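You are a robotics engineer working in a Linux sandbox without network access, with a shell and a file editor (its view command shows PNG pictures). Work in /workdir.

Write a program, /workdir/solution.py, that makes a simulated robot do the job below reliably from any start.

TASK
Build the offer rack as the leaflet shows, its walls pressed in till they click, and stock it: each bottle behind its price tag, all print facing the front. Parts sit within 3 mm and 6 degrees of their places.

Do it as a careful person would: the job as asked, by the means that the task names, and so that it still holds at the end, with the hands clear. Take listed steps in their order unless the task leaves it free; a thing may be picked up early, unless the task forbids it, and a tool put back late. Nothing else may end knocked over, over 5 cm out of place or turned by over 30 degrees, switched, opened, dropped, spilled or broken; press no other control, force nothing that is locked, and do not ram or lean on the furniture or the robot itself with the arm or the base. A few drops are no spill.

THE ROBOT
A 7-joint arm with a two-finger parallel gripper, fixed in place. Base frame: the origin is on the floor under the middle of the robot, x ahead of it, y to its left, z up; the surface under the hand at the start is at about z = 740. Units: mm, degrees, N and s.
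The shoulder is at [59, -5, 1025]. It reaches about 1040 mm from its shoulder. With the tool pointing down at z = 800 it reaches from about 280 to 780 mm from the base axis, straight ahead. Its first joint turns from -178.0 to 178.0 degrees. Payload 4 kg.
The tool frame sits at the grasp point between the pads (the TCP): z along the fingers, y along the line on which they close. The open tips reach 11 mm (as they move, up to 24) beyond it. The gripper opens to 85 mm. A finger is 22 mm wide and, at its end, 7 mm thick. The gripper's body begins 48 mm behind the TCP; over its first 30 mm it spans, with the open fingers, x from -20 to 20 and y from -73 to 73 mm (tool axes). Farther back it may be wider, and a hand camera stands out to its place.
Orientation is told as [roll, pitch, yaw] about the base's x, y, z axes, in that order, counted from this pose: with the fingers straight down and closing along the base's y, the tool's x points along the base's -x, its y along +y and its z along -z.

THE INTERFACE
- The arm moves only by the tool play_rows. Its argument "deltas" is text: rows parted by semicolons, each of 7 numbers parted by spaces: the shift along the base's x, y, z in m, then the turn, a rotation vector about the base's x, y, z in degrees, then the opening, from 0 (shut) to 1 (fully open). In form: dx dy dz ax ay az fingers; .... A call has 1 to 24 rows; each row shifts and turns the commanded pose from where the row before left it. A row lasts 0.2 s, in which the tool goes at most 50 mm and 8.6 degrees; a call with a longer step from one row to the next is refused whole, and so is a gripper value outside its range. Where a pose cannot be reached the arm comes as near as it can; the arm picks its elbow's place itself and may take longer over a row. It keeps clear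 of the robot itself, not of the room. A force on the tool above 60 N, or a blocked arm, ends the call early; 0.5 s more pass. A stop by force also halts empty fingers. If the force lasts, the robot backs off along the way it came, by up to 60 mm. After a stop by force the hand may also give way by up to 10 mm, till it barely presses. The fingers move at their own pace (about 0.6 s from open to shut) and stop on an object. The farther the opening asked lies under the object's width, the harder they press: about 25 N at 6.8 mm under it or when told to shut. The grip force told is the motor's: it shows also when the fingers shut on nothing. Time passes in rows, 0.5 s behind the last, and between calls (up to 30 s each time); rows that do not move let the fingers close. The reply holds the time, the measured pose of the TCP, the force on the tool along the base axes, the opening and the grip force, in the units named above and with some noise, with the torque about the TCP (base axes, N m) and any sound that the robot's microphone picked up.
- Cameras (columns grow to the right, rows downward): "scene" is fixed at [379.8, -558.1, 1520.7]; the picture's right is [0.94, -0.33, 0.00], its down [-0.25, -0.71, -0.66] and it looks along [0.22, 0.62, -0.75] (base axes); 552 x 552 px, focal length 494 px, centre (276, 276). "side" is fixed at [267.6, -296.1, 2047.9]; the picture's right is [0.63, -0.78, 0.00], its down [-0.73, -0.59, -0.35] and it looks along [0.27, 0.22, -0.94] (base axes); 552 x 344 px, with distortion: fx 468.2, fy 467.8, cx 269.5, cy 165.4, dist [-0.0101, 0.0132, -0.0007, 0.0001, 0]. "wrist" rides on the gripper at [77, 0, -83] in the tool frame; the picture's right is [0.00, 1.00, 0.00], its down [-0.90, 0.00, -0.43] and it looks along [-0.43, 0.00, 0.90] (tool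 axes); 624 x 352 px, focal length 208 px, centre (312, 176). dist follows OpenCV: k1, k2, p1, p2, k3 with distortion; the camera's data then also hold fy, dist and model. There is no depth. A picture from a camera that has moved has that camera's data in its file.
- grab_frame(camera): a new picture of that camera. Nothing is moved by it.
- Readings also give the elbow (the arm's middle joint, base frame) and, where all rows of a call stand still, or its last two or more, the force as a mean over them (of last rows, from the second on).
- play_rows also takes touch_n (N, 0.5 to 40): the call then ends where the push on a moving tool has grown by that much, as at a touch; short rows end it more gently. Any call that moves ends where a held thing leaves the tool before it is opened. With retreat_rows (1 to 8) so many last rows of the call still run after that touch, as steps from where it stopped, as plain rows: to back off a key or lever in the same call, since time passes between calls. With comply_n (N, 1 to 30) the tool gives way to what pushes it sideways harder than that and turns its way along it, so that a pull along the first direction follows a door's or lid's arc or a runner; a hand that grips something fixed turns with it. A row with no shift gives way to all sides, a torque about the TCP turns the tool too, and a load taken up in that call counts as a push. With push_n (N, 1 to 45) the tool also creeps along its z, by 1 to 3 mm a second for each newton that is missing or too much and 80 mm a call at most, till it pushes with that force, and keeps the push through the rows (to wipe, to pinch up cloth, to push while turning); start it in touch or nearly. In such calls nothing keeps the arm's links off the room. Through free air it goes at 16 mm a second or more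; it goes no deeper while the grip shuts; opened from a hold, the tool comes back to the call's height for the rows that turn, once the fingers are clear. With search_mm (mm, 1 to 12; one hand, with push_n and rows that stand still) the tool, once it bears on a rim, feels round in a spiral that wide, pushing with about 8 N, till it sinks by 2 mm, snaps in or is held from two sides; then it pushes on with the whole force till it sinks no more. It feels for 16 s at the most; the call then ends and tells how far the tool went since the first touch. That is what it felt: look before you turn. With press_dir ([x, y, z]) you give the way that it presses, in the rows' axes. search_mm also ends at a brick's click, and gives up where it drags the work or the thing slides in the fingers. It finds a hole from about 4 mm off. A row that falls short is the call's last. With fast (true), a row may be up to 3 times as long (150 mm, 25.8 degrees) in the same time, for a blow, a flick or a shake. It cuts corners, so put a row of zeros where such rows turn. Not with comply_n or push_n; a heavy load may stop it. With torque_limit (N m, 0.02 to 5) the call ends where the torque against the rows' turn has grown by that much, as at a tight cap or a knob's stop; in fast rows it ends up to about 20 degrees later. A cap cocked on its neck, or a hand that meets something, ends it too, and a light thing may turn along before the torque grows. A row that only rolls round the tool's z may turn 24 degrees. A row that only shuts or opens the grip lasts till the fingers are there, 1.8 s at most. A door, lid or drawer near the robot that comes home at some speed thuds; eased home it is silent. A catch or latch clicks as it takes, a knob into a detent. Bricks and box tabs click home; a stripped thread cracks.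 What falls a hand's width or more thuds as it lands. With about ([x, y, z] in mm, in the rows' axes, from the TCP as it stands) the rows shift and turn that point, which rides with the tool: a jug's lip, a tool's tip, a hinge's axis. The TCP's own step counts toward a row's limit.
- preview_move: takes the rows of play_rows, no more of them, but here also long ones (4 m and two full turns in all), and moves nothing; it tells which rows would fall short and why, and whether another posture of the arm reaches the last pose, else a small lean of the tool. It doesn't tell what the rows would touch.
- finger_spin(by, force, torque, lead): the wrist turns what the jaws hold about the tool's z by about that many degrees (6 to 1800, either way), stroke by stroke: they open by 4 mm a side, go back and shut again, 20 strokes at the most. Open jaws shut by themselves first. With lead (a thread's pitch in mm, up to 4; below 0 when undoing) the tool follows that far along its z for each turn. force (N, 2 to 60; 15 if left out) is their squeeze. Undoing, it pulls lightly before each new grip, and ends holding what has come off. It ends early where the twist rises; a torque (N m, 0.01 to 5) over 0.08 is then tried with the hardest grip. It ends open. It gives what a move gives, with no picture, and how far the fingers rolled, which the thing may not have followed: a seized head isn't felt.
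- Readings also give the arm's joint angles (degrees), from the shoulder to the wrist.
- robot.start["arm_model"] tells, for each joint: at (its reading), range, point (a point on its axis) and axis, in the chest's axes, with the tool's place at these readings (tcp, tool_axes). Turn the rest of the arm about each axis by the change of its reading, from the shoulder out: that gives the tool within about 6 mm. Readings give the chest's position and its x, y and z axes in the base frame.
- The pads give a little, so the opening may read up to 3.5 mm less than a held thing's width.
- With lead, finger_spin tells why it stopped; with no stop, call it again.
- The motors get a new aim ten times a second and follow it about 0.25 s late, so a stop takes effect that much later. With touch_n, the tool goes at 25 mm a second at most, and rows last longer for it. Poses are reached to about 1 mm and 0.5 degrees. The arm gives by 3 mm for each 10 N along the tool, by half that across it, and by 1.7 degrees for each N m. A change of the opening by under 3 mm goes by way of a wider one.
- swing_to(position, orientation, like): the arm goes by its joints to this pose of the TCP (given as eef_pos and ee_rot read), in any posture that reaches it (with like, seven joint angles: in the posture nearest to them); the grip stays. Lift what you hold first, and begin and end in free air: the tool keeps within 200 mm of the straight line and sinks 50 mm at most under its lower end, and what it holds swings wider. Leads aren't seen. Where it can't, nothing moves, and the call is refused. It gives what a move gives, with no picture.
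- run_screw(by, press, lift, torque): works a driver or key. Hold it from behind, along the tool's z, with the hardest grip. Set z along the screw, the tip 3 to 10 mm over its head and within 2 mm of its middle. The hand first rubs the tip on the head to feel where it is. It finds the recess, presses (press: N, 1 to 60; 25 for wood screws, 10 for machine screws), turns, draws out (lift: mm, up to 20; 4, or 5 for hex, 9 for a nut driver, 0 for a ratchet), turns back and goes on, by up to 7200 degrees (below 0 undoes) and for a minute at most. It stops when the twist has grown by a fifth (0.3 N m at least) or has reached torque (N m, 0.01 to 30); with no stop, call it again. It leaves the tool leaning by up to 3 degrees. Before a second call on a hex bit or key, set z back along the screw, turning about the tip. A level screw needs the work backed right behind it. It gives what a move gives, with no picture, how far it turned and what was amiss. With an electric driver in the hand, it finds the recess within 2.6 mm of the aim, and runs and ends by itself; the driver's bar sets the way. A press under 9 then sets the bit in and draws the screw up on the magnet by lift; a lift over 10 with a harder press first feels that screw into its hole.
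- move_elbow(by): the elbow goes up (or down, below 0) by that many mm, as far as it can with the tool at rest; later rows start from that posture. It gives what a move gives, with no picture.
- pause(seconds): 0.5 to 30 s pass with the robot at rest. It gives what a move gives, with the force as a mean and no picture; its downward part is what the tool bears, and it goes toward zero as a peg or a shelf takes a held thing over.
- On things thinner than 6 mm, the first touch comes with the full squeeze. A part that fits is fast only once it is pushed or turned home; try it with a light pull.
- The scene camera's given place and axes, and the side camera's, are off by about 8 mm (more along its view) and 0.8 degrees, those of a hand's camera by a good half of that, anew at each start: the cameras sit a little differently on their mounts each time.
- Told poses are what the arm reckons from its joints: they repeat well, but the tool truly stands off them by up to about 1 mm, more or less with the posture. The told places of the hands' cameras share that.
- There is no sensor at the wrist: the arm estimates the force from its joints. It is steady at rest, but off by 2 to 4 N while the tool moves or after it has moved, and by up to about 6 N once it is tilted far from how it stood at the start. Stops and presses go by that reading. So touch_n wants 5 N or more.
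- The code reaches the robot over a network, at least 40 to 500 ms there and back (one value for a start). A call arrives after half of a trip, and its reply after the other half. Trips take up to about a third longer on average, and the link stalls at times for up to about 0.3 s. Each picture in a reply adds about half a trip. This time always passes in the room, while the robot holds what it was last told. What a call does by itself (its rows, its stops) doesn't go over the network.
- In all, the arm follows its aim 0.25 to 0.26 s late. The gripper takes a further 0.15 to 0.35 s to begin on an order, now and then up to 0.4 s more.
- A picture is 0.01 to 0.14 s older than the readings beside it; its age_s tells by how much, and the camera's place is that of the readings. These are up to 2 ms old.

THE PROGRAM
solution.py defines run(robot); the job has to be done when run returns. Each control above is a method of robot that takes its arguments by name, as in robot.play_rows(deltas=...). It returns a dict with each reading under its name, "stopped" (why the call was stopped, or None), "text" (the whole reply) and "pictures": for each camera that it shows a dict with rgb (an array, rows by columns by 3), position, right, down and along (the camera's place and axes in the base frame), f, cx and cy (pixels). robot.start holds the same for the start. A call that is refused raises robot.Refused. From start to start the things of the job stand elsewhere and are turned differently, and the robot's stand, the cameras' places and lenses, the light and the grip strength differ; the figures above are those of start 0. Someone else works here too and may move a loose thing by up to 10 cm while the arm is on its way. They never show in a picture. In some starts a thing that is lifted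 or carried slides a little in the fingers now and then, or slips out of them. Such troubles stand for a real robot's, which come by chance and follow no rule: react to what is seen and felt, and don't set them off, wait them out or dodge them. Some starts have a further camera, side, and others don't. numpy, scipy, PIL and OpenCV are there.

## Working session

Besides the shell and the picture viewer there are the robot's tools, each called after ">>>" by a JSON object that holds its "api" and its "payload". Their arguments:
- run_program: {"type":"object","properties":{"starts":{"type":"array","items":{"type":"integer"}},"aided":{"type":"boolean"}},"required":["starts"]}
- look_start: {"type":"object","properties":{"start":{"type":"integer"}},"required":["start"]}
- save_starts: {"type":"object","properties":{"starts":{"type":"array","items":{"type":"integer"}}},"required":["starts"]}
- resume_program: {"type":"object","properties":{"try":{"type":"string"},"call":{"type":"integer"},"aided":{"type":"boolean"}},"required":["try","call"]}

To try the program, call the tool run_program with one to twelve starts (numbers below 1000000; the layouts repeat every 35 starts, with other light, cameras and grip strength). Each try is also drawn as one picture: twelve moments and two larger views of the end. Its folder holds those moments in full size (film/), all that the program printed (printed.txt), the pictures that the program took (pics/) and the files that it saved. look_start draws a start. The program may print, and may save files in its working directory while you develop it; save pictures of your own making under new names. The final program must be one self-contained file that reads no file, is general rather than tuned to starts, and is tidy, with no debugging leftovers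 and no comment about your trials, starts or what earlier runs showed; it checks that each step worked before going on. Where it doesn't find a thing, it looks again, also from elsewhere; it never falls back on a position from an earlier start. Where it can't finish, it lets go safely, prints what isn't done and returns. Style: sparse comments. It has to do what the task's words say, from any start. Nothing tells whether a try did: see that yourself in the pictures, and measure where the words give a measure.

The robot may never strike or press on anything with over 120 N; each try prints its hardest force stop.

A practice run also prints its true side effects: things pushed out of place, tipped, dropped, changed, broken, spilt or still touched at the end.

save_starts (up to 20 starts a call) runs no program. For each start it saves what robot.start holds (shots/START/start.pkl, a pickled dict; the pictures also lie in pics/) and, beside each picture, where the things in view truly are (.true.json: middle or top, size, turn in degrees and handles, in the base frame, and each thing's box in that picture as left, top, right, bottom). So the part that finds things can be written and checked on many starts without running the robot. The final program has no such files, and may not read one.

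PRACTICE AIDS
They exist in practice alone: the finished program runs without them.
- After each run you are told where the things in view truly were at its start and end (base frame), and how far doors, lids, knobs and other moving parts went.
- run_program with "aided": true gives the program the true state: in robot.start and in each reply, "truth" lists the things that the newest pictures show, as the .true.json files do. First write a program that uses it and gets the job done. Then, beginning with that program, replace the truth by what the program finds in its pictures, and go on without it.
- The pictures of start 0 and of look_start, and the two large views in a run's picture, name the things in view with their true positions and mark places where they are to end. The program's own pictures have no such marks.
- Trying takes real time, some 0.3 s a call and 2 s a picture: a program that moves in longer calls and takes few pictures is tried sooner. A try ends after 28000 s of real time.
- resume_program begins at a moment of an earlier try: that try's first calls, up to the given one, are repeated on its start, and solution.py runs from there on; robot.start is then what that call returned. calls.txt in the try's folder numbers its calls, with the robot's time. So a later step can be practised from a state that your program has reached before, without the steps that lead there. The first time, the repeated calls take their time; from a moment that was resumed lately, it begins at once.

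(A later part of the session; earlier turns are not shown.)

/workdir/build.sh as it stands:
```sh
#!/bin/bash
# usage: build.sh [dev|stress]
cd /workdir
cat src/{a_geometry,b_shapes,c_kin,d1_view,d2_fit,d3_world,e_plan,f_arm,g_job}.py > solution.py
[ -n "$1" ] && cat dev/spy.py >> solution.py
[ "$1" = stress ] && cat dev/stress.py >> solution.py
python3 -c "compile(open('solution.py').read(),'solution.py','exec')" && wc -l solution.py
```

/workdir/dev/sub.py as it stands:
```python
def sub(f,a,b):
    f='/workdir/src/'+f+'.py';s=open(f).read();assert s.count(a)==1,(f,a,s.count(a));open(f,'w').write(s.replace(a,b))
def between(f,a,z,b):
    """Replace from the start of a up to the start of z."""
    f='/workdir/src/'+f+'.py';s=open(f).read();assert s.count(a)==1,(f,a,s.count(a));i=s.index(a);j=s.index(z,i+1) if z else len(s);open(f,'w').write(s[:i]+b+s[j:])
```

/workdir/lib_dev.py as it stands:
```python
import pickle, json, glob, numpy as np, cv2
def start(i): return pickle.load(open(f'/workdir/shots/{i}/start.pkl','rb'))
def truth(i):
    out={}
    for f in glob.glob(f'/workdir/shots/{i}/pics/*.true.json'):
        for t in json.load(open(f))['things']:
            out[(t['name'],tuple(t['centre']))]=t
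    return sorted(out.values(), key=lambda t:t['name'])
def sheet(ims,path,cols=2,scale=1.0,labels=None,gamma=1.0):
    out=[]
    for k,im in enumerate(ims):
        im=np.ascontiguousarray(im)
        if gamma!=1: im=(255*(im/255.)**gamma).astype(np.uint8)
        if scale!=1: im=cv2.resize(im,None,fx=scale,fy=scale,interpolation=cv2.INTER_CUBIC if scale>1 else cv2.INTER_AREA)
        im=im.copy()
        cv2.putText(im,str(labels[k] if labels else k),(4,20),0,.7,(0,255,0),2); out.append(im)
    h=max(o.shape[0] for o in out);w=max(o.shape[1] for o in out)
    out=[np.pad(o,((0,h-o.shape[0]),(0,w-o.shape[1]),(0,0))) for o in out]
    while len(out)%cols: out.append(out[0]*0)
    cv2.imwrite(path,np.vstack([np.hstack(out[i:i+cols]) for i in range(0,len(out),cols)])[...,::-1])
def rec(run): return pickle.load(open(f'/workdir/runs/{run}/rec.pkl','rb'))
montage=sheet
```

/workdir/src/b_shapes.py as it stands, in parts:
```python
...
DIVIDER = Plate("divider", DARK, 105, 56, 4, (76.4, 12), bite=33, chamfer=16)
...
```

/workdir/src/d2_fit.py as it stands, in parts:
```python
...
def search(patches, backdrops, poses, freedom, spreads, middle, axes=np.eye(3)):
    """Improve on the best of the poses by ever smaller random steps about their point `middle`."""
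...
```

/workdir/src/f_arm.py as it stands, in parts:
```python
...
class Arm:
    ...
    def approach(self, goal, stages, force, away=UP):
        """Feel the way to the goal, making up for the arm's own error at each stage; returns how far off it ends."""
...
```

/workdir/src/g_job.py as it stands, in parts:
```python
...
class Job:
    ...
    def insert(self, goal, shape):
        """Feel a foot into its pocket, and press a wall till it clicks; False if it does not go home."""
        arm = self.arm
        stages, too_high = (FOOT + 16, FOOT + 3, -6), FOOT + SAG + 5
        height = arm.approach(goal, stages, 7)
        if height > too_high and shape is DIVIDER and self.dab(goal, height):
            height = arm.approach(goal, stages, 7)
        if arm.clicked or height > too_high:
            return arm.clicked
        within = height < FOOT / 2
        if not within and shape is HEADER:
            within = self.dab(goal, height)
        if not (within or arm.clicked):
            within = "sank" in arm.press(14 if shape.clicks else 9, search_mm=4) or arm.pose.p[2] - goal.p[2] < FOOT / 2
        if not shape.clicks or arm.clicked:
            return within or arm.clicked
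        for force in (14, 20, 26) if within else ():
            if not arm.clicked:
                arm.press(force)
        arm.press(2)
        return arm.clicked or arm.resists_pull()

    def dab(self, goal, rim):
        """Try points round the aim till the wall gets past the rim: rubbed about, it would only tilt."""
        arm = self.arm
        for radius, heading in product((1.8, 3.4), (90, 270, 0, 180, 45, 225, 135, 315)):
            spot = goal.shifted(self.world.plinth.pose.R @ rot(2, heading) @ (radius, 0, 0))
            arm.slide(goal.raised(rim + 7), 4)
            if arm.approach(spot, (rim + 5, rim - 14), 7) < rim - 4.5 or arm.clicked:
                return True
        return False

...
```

```bash
cd /workdir && for r in 136,156 296,314 403,421 476,494 546,566; do sed -n ${r}p runs/020_start204/log.txt | grep -E 'insert|put|confirm' | cut -c1-330 | sed 's/q\[[^]]*\]//; s/follow<//; s/<perform.*advance//'; echo; done
```

```text
# confirm 1 plinth at [599, 268, 751] e[1.8, -0.6, 0.0] yaw -0.1 tilt 0/0
102 t257.7 approach<insert<put<perform {'touch_n': 7} [595.6, 270.5, 832.8] [-0.4, -15.5, 163.1] F[0.6, 1.6, -0.6] g4.0/20.5   stopped in row 10: touch; the commanded pose now lies on the row's line, as far along as the tool got
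103 t258.9 dab<insert<put<perform  [595.5, 268.6, 838.7] [0.6, -16.3, 162.9] F[0.0, 1.3, -0.2] g4.0/20.0   
104 t260.9 approach<dab<insert<put {'touch_n': 7} [593.8, 269.8, 821.0] [0.3, -16.1, 162.8] F[-2.6, 0.3, 3.2] g4.0/20.2   
105 t262.1 approach<insert<put<perform {'touch_n': 7} [594.6, 269.9, 815.1] [0.2, -16.2, 162.9] F[-3.5, 2.2, 4.2] g4.0/20.2   
106 t263.5 approach<insert<put<perform {'touch_n': 7} [595.2, 269.5, 813.7] [0.2, -16.4, 162.9] F[-1.1, 1.9, 0.5] g4.0/19.9   stopped in row 3: touch; the commanded pose now lies on the row's line, as far along as the tool got
107 t280.9 press<insert<put {'push_n': 14, 'search_mm': 4} [598.4, 269.7, 809.2] [0.1, -15.7, 164.3] F[-5.3, -5.3, 9.1] g4.0/20.4   
108 t282.7 press<insert<put {'push_n': 2} [598.4, 269.7, 809.3] [0.1, -15.7, 164.3] F[-2.1, -4.1, 1.5] g4.0/19.9   
109 t284.3 resists_pull<insert<put<perform {'touch_n': 8} [597.9, 270.0, 812.8] [0.2, -15.6, 164.2] F[-1.9, -2.7, -1.8] g4.0/19.9   
110 t286.7 put  [595.4, 273.9, 876.7] [-0.6, -15.9, 163.0] F[-1.2, 1.5, -1.4] g4.0/20.0   

# confirm 1 plinth at [599, 268, 751] e[1.7, -0.6, 0.0] yaw -0.1 tilt 0/0
216 t541.8 approach<insert<put<perform {'touch_n': 7} [587.8, 210.7, 834.1] [0.3, -8.0, 163.0] F[-0.6, 0.2, -0.5] g4.0/20.5   stopped in row 10: touch; the commanded pose now lies on the row's line, as far along as the tool got
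217 t543.0 dab<insert<put<perform  [587.8, 209.7, 841.8] [-0.3, -7.8, 162.6] F[-1.0, -0.1, 0.3] g4.0/19.8   
218 t543.9 approach<dab<insert<put {'touch_n': 7} [585.3, 210.4, 839.3] [-0.2, -7.9, 162.6] F[-0.4, 1.2, 0.0] g4.0/20.4   
219 t545.7 approach<dab<insert<put {'touch_n': 7} [586.1, 210.4, 820.8] [-0.2, -7.9, 162.6] F[0.4, 1.7, 0.3] g4.0/20.1   
220 t546.9 approach<insert<put<perform {'touch_n': 7} [586.3, 210.2, 813.6] [-0.3, -8.0, 162.7] F[-1.8, 1.9, 1.4] g4.0/20.2   
221 t548.3 approach<insert<put<perform {'touch_n': 7} [586.3, 210.1, 811.0] [-0.2, -8.0, 162.6] F[-1.8, 3.0, 1.5] g4.0/19.9   stopped in row 3: touch; the commanded pose now lies on the row's line, as far along as the tool got
222 t565.7 press<insert<put {'push_n': 14, 'search_mm': 4} [581.2, 208.5, 808.9] [-1.1, -7.2, 162.6] F[2.0, -1.6, 6.7] g4.0/20.2   
223 t567.5 press<insert<put {'push_n': 2} [581.2, 208.8, 809.1] [-1.0, -7.1, 162.7] F[3.8, -1.3, 0.5] g4.0/19.9   
224 t569.1 resists_pull<insert<put<perform {'touch_n': 8} [581.4, 208.9, 812.6] [-0.7, -7.0, 162.4] F[5.7, -0.1, -2.6] g4.0/20.1   
225 t571.5 put  [584.6, 212.3, 874.6] [-0.1, -8.8, 162.7] F[0.5, 1.3, -0.9] g4.0/20.7   

# confirm 1 plinth at [596, 266, 751] e[1.7, -1.1, 0.0] yaw -0.4 tilt 0/0
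299 t744.6 approach<insert<put<perform {'touch_n': 7} [620.8, 320.2, 832.7] [0.0, -8.0, 161.6] F[0.2, 1.2, -0.8] g4.0/20.1   stopped in row 10: touch; the commanded pose now lies on the row's line, as far along as the tool got
300 t745.8 dab<insert<put<perform  [619.5, 320.2, 840.2] [0.0, -7.9, 161.6] F[0.7, 1.6, 0.4] g4.0/20.2   
301 t746.8 approach<dab<insert<put {'touch_n': 7} [617.6, 319.8, 837.8] [0.0, -7.9, 161.6] F[-0.5, 0.6, 0.6] g4.0/19.9   
302 t748.6 approach<dab<insert<put {'touch_n': 7} [618.6, 320.8, 818.2] [0.0, -8.0, 161.6] F[0.5, 0.6, -0.4] g4.0/19.9   
303 t749.8 approach<insert<put<perform {'touch_n': 7} [618.9, 319.4, 812.7] [0.0, -8.1, 161.6] F[-1.1, 1.0, 0.0] g4.0/19.8   
304 t751.3 approach<insert<put<perform {'touch_n': 7} [619.4, 320.7, 809.8] [0.1, -8.1, 161.6] F[-2.4, 0.5, 0.6] g4.0/20.0   stopped in row 4: touch; the commanded pose now lies on the row's line, as far along as the tool got
305 t768.7 press<insert<put {'push_n': 14, 'search_mm': 4} [615.8, 320.6, 807.0] [-0.4, -7.2, 162.7] F[0.7, 1.8, 7.3] g4.0/20.1   
306 t770.5 press<insert<put {'push_n': 2} [615.8, 320.6, 807.2] [-0.4, -7.1, 162.7] F[1.8, 2.7, 1.9] g4.0/20.0   
307 t772.1 resists_pull<insert<put<perform {'touch_n': 8} [615.5, 320.0, 808.7] [-0.6, -7.2, 162.8] F[3.6, 3.2, -3.8] g4.0/20.5   
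308 t774.5 put  [617.7, 318.6, 872.3] [0.1, -8.4, 161.8] F[0.2, 1.0, -0.8] g4.0/20.6   

# confirm 1 plinth at [594, 265, 751] e[1.1, -0.7, 0.0] yaw 0.3 tilt 0/0
354 t883.9 approach<insert<put<perform {'touch_n': 7} [618.9, 319.9, 832.5] [-0.1, -8.0, 162.3] F[-0.1, 1.9, -0.8] g4.0/20.2   stopped in row 10: touch; the commanded pose now lies on the row's line, as far along as the tool got
355 t885.1 dab<insert<put<perform  [618.2, 319.2, 839.9] [0.0, -7.9, 162.3] F[0.0, 0.0, -1.4] g4.0/20.4   
356 t886.1 approach<dab<insert<put {'touch_n': 7} [616.3, 320.4, 838.0] [-0.1, -7.9, 162.3] F[-0.1, 1.9, -0.4] g4.0/20.2   
357 t887.9 approach<dab<insert<put {'touch_n': 7} [616.7, 319.2, 818.0] [0.0, -8.0, 162.3] F[0.0, 1.1, -0.1] g4.0/20.5   
358 t889.1 approach<insert<put<perform {'touch_n': 7} [617.2, 319.0, 812.4] [0.0, -8.1, 162.4] F[-0.7, 0.7, 0.5] g4.0/20.3   
359 t890.5 approach<insert<put<perform {'touch_n': 7} [617.6, 320.1, 807.7] [0.0, -8.0, 162.4] F[-1.1, 0.7, 0.4] g4.0/19.9   stopped in row 3: touch; the commanded pose now lies on the row's line, as far along as the tool got
360 t908.0 press<insert<put {'push_n': 14, 'search_mm': 4} [613.2, 319.0, 804.9] [-0.5, -6.9, 162.8] F[4.7, -9.7, 7.5] g4.0/20.4   
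361 t909.7 press<insert<put {'push_n': 2} [611.5, 321.4, 805.2] [-0.5, -7.0, 163.0] F[5.3, -5.8, 2.2] g4.0/20.6   
362 t911.3 resists_pull<insert<put<perform {'touch_n': 8} [608.9, 323.4, 807.3] [-0.4, -6.7, 163.2] F[3.4, -3.7, -2.9] g4.0/20.4   
363 t913.9 put  [613.2, 327.1, 873.7] [-0.7, -8.6, 162.5] F[0.1, 1.2, -0.8] g4.0/20.2   

# confirm 1 plinth at [590, 268, 751] e[1.0, -0.4, 0.0] yaw -0.5 tilt 0/0
406 t1019.9 approach<insert<put<perform {'touch_n': 7} [612.4, 322.1, 831.7] [0.0, -7.6, 164.4] F[0.2, 1.5, -0.5] g4.0/20.3   stopped in row 10: touch; the commanded pose now lies on the row's line, as far along as the tool got
407 t1021.3 dab<insert<put<perform  [612.4, 322.5, 838.7] [0.1, -8.5, 164.4] F[0.6, 2.2, -0.8] g4.0/19.9   
408 t1023.3 approach<dab<insert<put {'touch_n': 7} [610.7, 323.1, 818.1] [0.0, -8.4, 164.4] F[1.1, 0.9, 1.0] g4.0/20.4   
409 t1024.5 approach<insert<put<perform {'touch_n': 7} [612.1, 322.6, 813.1] [0.0, -8.4, 164.4] F[-0.6, 1.9, 0.3] g4.0/20.3   
410 t1026.2 approach<insert<put<perform {'touch_n': 7} [611.5, 323.0, 807.4] [0.0, -8.5, 164.4] F[-2.2, 1.0, 0.9] g4.0/20.1   stopped in row 4: touch; the commanded pose now lies on the row's line, as far along as the tool got
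411 t1029.4 press<insert<put {'push_n': 14, 'search_mm': 4} [611.2, 323.3, 799.0] [-0.1, -8.8, 164.3] F[-1.4, 2.1, -0.1] g4.0/20.1  snap stopped in row 5: it sank and bears again, or is held from two sides
412 t1030.8 grip<let_go<put  [611.2, 323.3, 798.9] [-0.1, -8.8, 164.3] F[-0.7, 1.6, -0.8] g14.0/0.0   
413 t1032.4 withdraw<let_go<put<perform  [611.3, 323.6, 841.0] [-0.1, -8.7, 164.3] F[0.2, 1.3, -0.7] g14.0/0.1   
```

```bash
cd /workdir && cat > dev/i1.py <<'E'
"""How the insertions of walls and tags went."""
import sys,re,glob,collections
C=collections.Counter()
for f in sorted(sum((glob.glob(f'/workdir/runs/{p}*/log.txt') for p in sys.argv[1:]),[])):
    name=None;seq=[]
    for l in open(f):
        if l.startswith('# took'): name=l[7:].split(' lean')[0];lean=l.split('lean ')[1].split()[0];seq=[]
        elif 'insert' in l and not l.startswith('#'):
            z=re.search(r'\[([-\d.]+), ([-\d.]+), ([-\d.]+)\]',l).groups()
            k='d' if 'approach<dab' in l else 'u' if ' follow<dab' in l else 'a' if 'approach<insert' in l else 'S' if 'search_mm' in l else 'p' if 'push_n' in l else 'r'
            if k=='u': continue
            stop='touch' in l.split(' q[')[-1];snap='snap' in l
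            if k in'ad' and not stop and not snap and k=='a': continue
            seq.append(k+(f'{float(z[2]):.0f}' if stop or k=='S' else '')+('!' if snap else '')+('~' if 'sank' in l else ''))
        elif seq and ('grip<let_go' in l or 'MISHAP in advance' in l):
            ok='grip<let_go' in l
            kind=re.sub(r'[\d]+','',' '.join(seq));kind=re.sub(r'(d ?)+','d ',kind)
            C[name.split()[-1],kind,ok]+=1
            if not ok: print(f.split('/')[-2],name,lean,' '.join(seq),l[20:70].strip())
            seq=[]
for k,v in sorted(C.items()): print(k,v)
E
python3 dev/i1.py 017 018 019 020
```

```text
017_start121 divider 8 a834 d834 d834 d d833 d d833 d832 d832 d832 d832 d832 d832 d d832 d832 d831 d832 d832 d832 the divider did not go into its place
017_start129 divider 16 a819 S817~ p p p p r the divider did not go into its place
017_start135 divider 8 a861 d a837 the divider did not go into its place
018_start140 divider 8 a835 d a813 S813 p r the divider did not go into its place
018_start143 header board 8 a965 the header board did not go into its place
018_start163 divider 16 a846 d d849 d d847 d849 d846 d846 d d847 d d845 d846 d d843 d d847 d850 d844 d843 d845 d d842 d d850 the divider did not go into its place
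019_start147 header board 0 a965 the header board did not go into its place
019_start148 front fence 40 a798 p p p p r the front fence did not go into its place
020_start182 header board 40 a958 the header board did not go into its place
020_start204 divider 16 a833 d a814 S809 p r the divider did not go into its place
020_start204 divider 8 a834 d d a811 S809 p r the divider did not go into its place
020_start204 divider 8 a833 d d a810 S807 p r the divider did not go into its place
020_start204 divider 8 a832 d d a808 S805 p r the divider did not go into its place
('board', 'a', False) 3
('board', 'a d !', True) 8
('board', 'a d S!~', True) 1
('board', 'a!', True) 25
('divider', 'a S!~', True) 29
('divider', 'a S~ p p p p r', False) 1
('divider', 'a d ', False) 2
('divider', 'a d ! a', True) 1
('divider', 'a d a', False) 1
('divider', 'a d a S p r', False) 5
('divider', 'a d a S!~', True) 5
('divider', 'a d a!', True) 2
('divider', 'a!', True) 58
('fence', 'a S!~', True) 10
('fence', 'a p p p p r', False) 1
('fence', 'a p p! p', True) 2
('fence', 'a!', True) 21
('tag', 'a', True) 27
('tag', 'a S', True) 6
('tag', 'a S~', True) 25
```

```bash
cd /workdir && python3 - <<'E'
exec(open('/workdir/dev/sub.py').read())
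sub('g_job','''        if height > too_high and shape is DIVIDER and self.dab(goal, height):
            height = arm.approach(goal, stages, 7)
''','''        if height > too_high and shape is DIVIDER and (spot := self.dab(goal, height)) and not arm.clicked:
            height = arm.approach(spot, stages, 7)
''')
sub('g_job','''            within = self.dab(goal, height)
''','''            within = bool(self.dab(goal, height))
''')
sub('g_job','''        """Try points round the aim till the wall gets past the rim: rubbed about, it would only tilt."""''','''        """The point near the aim at which the wall gets past the rim, or None. Rubbed about, it would only tilt."""''')
sub('g_job','''or arm.clicked:
                return True
        return False
''','''or arm.clicked:
                return spot
        return None
''')
E
grep -n -A32 'def insert' src/g_job.py; sed -n 1,142p src/a_geometry.py; grep -n -B3 -A12 'header board did not' runs/020_start182/log.txt | cut -c1-220 | head -40
```

```text
174:    def insert(self, goal, shape):
175-        """Feel a foot into its pocket, and press a wall till it clicks; False if it does not go home."""
176-        arm = self.arm
177-        stages, too_high = (FOOT + 16, FOOT + 3, -6), FOOT + SAG + 5
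178-        height = arm.approach(goal, stages, 7)
179-        if height > too_high and shape is DIVIDER and (spot := self.dab(goal, height)) and not arm.clicked:
180-            height = arm.approach(spot, stages, 7)
181-        if arm.clicked or height > too_high:
182-            return arm.clicked
183-        within = height < FOOT / 2
184-        if not within and shape is HEADER:
185-            within = bool(self.dab(goal, height))
186-        if not (within or arm.clicked):
187-            within = "sank" in arm.press(14 if shape.clicks else 9, search_mm=4) or arm.pose.p[2] - goal.p[2] < FOOT / 2
188-        if not shape.clicks or arm.clicked:
189-            return within or arm.clicked
190-        for force in (14, 20, 26) if within else ():
191-            if not arm.clicked:
192-                arm.press(force)
193-        arm.press(2)
194-        return arm.clicked or arm.resists_pull()
195-
196-    def dab(self, goal, rim):
197-        """The point near the aim at which the wall gets past the rim, or None. Rubbed about, it would only tilt."""
198-        arm = self.arm
199-        for radius, heading in product((1.8, 3.4), (90, 270, 0, 180, 45, 225, 135, 315)):
200-            spot = goal.shifted(self.world.plinth.pose.R @ rot(2, heading) @ (radius, 0, 0))
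201-            arm.slide(goal.raised(rim + 7), 4)
202-            if arm.approach(spot, (rim + 5, rim - 14), 7) < rim - 4.5 or arm.clicked:
203-                return spot
204-        return None
205-
206-    def put_away(self):
"""Build and stock the offer rack, guided by the wrist camera. Units: mm, degrees, N."""
from collections import Counter, defaultdict
from dataclasses import dataclass, replace
from functools import cached_property, lru_cache, partial, reduce
from heapq import heappop, heappush
from itertools import count, islice, pairwise, product
from operator import attrgetter, itemgetter

import cv2
import numpy as np
from scipy.ndimage import gaussian_filter1d, maximum_filter1d
from scipy.spatial import ConvexHull, cKDTree
from scipy.spatial.transform import Rotation

TABLE = 740.0
UP = np.array([0.0, 0.0, 1.0])
TOOL_DOWN = np.diag([-1.0, 1.0, -1.0])


def wrap(angle, period=360):
    return (angle + period / 2) % period - period / 2


def rot(axis, angle):
    c, s = np.cos(np.radians(angle)), np.sin(np.radians(angle))
    i, j = (axis + 1) % 3, (axis + 2) % 3
    m = np.zeros(np.shape(angle) + (3, 3))
    m[..., axis, axis] = 1
    m[..., i, i] = m[..., j, j] = c
    m[..., j, i], m[..., i, j] = s, -s
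    return m


def unit(v):
    return v / (np.linalg.norm(v, axis=-1, keepdims=True) + 1e-9)


def bearing(v):
    return float(np.degrees(np.arctan2(v[1], v[0])))


def roll_pitch_yaw(R):
    yaw = bearing(R[:, 0])
    rest = rot(2, -yaw) @ R
    return [bearing((rest[1, 1], -rest[1, 2])), bearing((rest[0, 0], -rest[2, 0])), yaw]


@dataclass(frozen=True, eq=False)
class Pose:
    p: np.ndarray
    R: np.ndarray

    def __matmul__(self, other):
        return Pose(self.p + self.R @ other.p, self.R @ other.R)

    def inverse(self):
        return Pose(-self.R.T @ self.p, self.R.T)

    def apply(self, points):
        return points @ self.R.T + self.p

    def local(self, points):
        return (points - self.p) @ self.R

    def shifted(self, by):
        return Pose(self.p + by, self.R)

    def raised(self, by):
        return self.shifted(by * UP)

    def step_to(self, other):
        turn = Rotation.from_matrix(other.R @ self.R.T).as_rotvec(degrees=True)
        return np.r_[other.p - self.p, turn]

    def near(self, other, distance, angle):
        step = self.step_to(other)
        return np.linalg.norm(step[:3]) < distance and np.linalg.norm(step[3:]) < angle

    def stepped(self, step):
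        return Pose(self.p + step[:3], Rotation.from_rotvec(step[3:], degrees=True).as_matrix() @ self.R)

    @property
    def yaw(self):
        return bearing(self.R[:, 0])

    @property
    def lean(self):
        return float(np.degrees(np.arccos(min(1.0, abs(self.R[2, 2])))))


def flat(x, y, yaw, z=TABLE):
    return Pose(np.array([x, y, z], float), rot(2, yaw))


HERE = flat(0, 0, 0, 0)


def dot(a, b):
    return (a * b).sum(-1)


def sheet(corner, u, v, step):
    """Points that cover the parallelogram spanned by u and v."""
    a, b = (np.linspace(0, 1, int(np.linalg.norm(w) / step) + 2) for w in (u, v))
    return (np.add(corner, a[:, None, None] * u) + b[:, None] * v).reshape(-1, 3)


def ring(radius, z, sides=32):
    return radius * rot(2, np.arange(sides) * 360 / sides)[:, :, 0] + z * UP


class Solid:
    """The convex hull of some corners."""

    def __init__(self, corners):
        self.hull = ConvexHull(np.array(list(corners), float))
        self.corners = self.hull.points
        self.planes = np.unique(self.hull.equations.round(4) + 0.0, axis=0).astype(np.float32)

    def hit(self, eye, rays):
        """How far along each ray the solid begins (inf: it is missed)."""
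        slope = self.planes[:, :3] @ rays.T.astype(np.float32) + np.float32(1e-9)
        reach = -(self.planes @ np.r_[eye, 1]).astype(np.float32)[:, None] / slope
        enter, leave = np.where(slope < 0, reach, -np.inf).max(0), np.where(slope > 0, reach, np.inf).min(0)
        return np.where((enter < leave) & (enter > 0), enter, np.inf)

    def distance(self, points):
        """About how far outside the points lie; negative within."""
        return (points @ self.planes[:, :3].T + self.planes[:, 3]).max(-1)

    def creases(self):
        """The ends of each edge and the normals of its two faces."""
        hull = self.hull
        for k, others in enumerate(hull.neighbors):
            for j, other in enumerate(others):
                normals = hull.equations[[k, other], :3]
                if other > k and normals[0] @ normals[1] < 0.9999:
                    yield *self.corners[np.delete(hull.simplices[k], j)], *normals


def box(low, high):
    return Solid(product(*zip(low, high)))
96-57 t184.7 follow<go<carry_to<perform<advance  [537.0, 225.4, 964.4] [-0.4, 39.9, 143.1] F[1.9, 1.1, -1.4] g2.8/39.1 q[80, 38, 53, 97, 11, 45, -81]  
97-58 t186.3 follow<approach<insert<put<perform {'touch_n': 7} [536.6, 226.2, 957.8] [-0.3, 39.9, 143.1] F[1.1, 1.2, -0.6] g2.8/39.0 q[80, 39, 53, 97, 11, 45, -81]  stopped in row 5: touch; the commanded pose now lies on
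98-59 t187.5 follow<put<perform<advance  [535.3, 223.9, 979.1] [0.1, 40.2, 143.4] F[0.6, 1.7, -2.0] g2.8/39.0 q[81, 37, 54, 96, 12, 48, -80]  
99:# MISHAP in advance the header board did not go into its place
100-60 t195.3 follow<travel<travel<stand<put_away<recover  [461.3, 238.4, 943.7] [28.1, 4.6, -163.2] F[0.3, 0.2, -2.0] g2.8/38.5 q[66, 36, 31, 88, 11, 68, -29]  
101-61 t200.7 follow<travel<travel<stand<put_away<recover  [466.4, 183.8, 929.3] [-2.7, -20.2, -107.5] F[0.6, -1.6, -0.7] g2.8/38.7 q[38, 37, 11, 80, 6, 80, 42]  
102-62 t206.2 follow<travel<travel<stand<put_away<recover  [462.5, 164.2, 962.2] [-22.6, 14.0, -52.1] F[1.1, -0.5, 2.8] g2.8/39.1 q[13, 41, -10, 69, 0, 96, 108]  
103-63 t211.0 follow<travel<travel<stand<put_away<recover  [460.2, 158.6, 953.2] [0.1, 40.1, -19.9] F[-1.1, 0.2, 1.9] g2.8/39.1 q[-2, 49, -22, 66, -7, 100, 143]  
104-64 t211.8 follow<go<travel<travel<stand  [460.3, 158.4, 953.4] [0.3, 40.2, -19.8] F[-1.0, -0.8, 2.0] g2.8/39.0 q[-2, 49, -22, 66, -8, 100, 143]  
105-65 t213.4 follow<approach<stand<put_away<recover {'touch_n': 5} [460.3, 158.5, 945.5] [0.4, 40.2, -19.8] F[-1.8, 0.0, 3.7] g2.8/38.3 q[-2, 49, -22, 67, -7, 99, 143]  stopped in row 5: touch; the commanded pose now li
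106-66 t214.6 grip<let_go<stand<put_away<recover  [460.3, 158.5, 945.5] [0.4, 40.2, -19.8] F[-1.7, 0.2, 3.0] g16.0/0.0 q[-2, 49, -22, 67, -7, 99, 143]  
107-67 t216.1 follow<withdraw<let_go<stand<put_away  [460.2, 158.2, 987.5] [0.4, 40.1, -19.8] F[-1.9, -0.9, 2.6] g16.0/0.1 q[-2, 47, -23, 63, -8, 104, 142]  
108-68 t217.1 follow<withdraw<recover<complete  [459.9, 158.2, 1012.8] [0.4, 40.1, -19.8] F[-1.6, -0.8, 2.2] g16.0/0.1 q[-2, 46, -23, 61, -9, 108, 140]  
109-69 t219.5 swing<travel<travel<views_from<survey<recover  [430.1, 131.5, 1059.8] [-0.1, 0.0, -10.9] F[-0.8, -0.6, 2.0] g16.0/0.1 q[19, 12, 0, 91, 0, 78, 150]  
110-70 t221.1 grip<views_from<survey<recover  [430.2, 131.7, 1059.6] [-0.1, 0.0, -10.9] F[-0.1, -0.4, 1.5] g84.8/0.2 q[19, 12, -1, 90, 0, 78, 150]  
111-71 PIC
```

```bash
cd /workdir && OMP_NUM_THREADS=1 python3 dev/fake.py 21 && ./build.sh dev
```

```text
The rack is built and stocked.
21 seated 11 t 836 pics 78 bad 0 risk 1630 cpu 91 ['divide pick 6']
2485 solution.py
```

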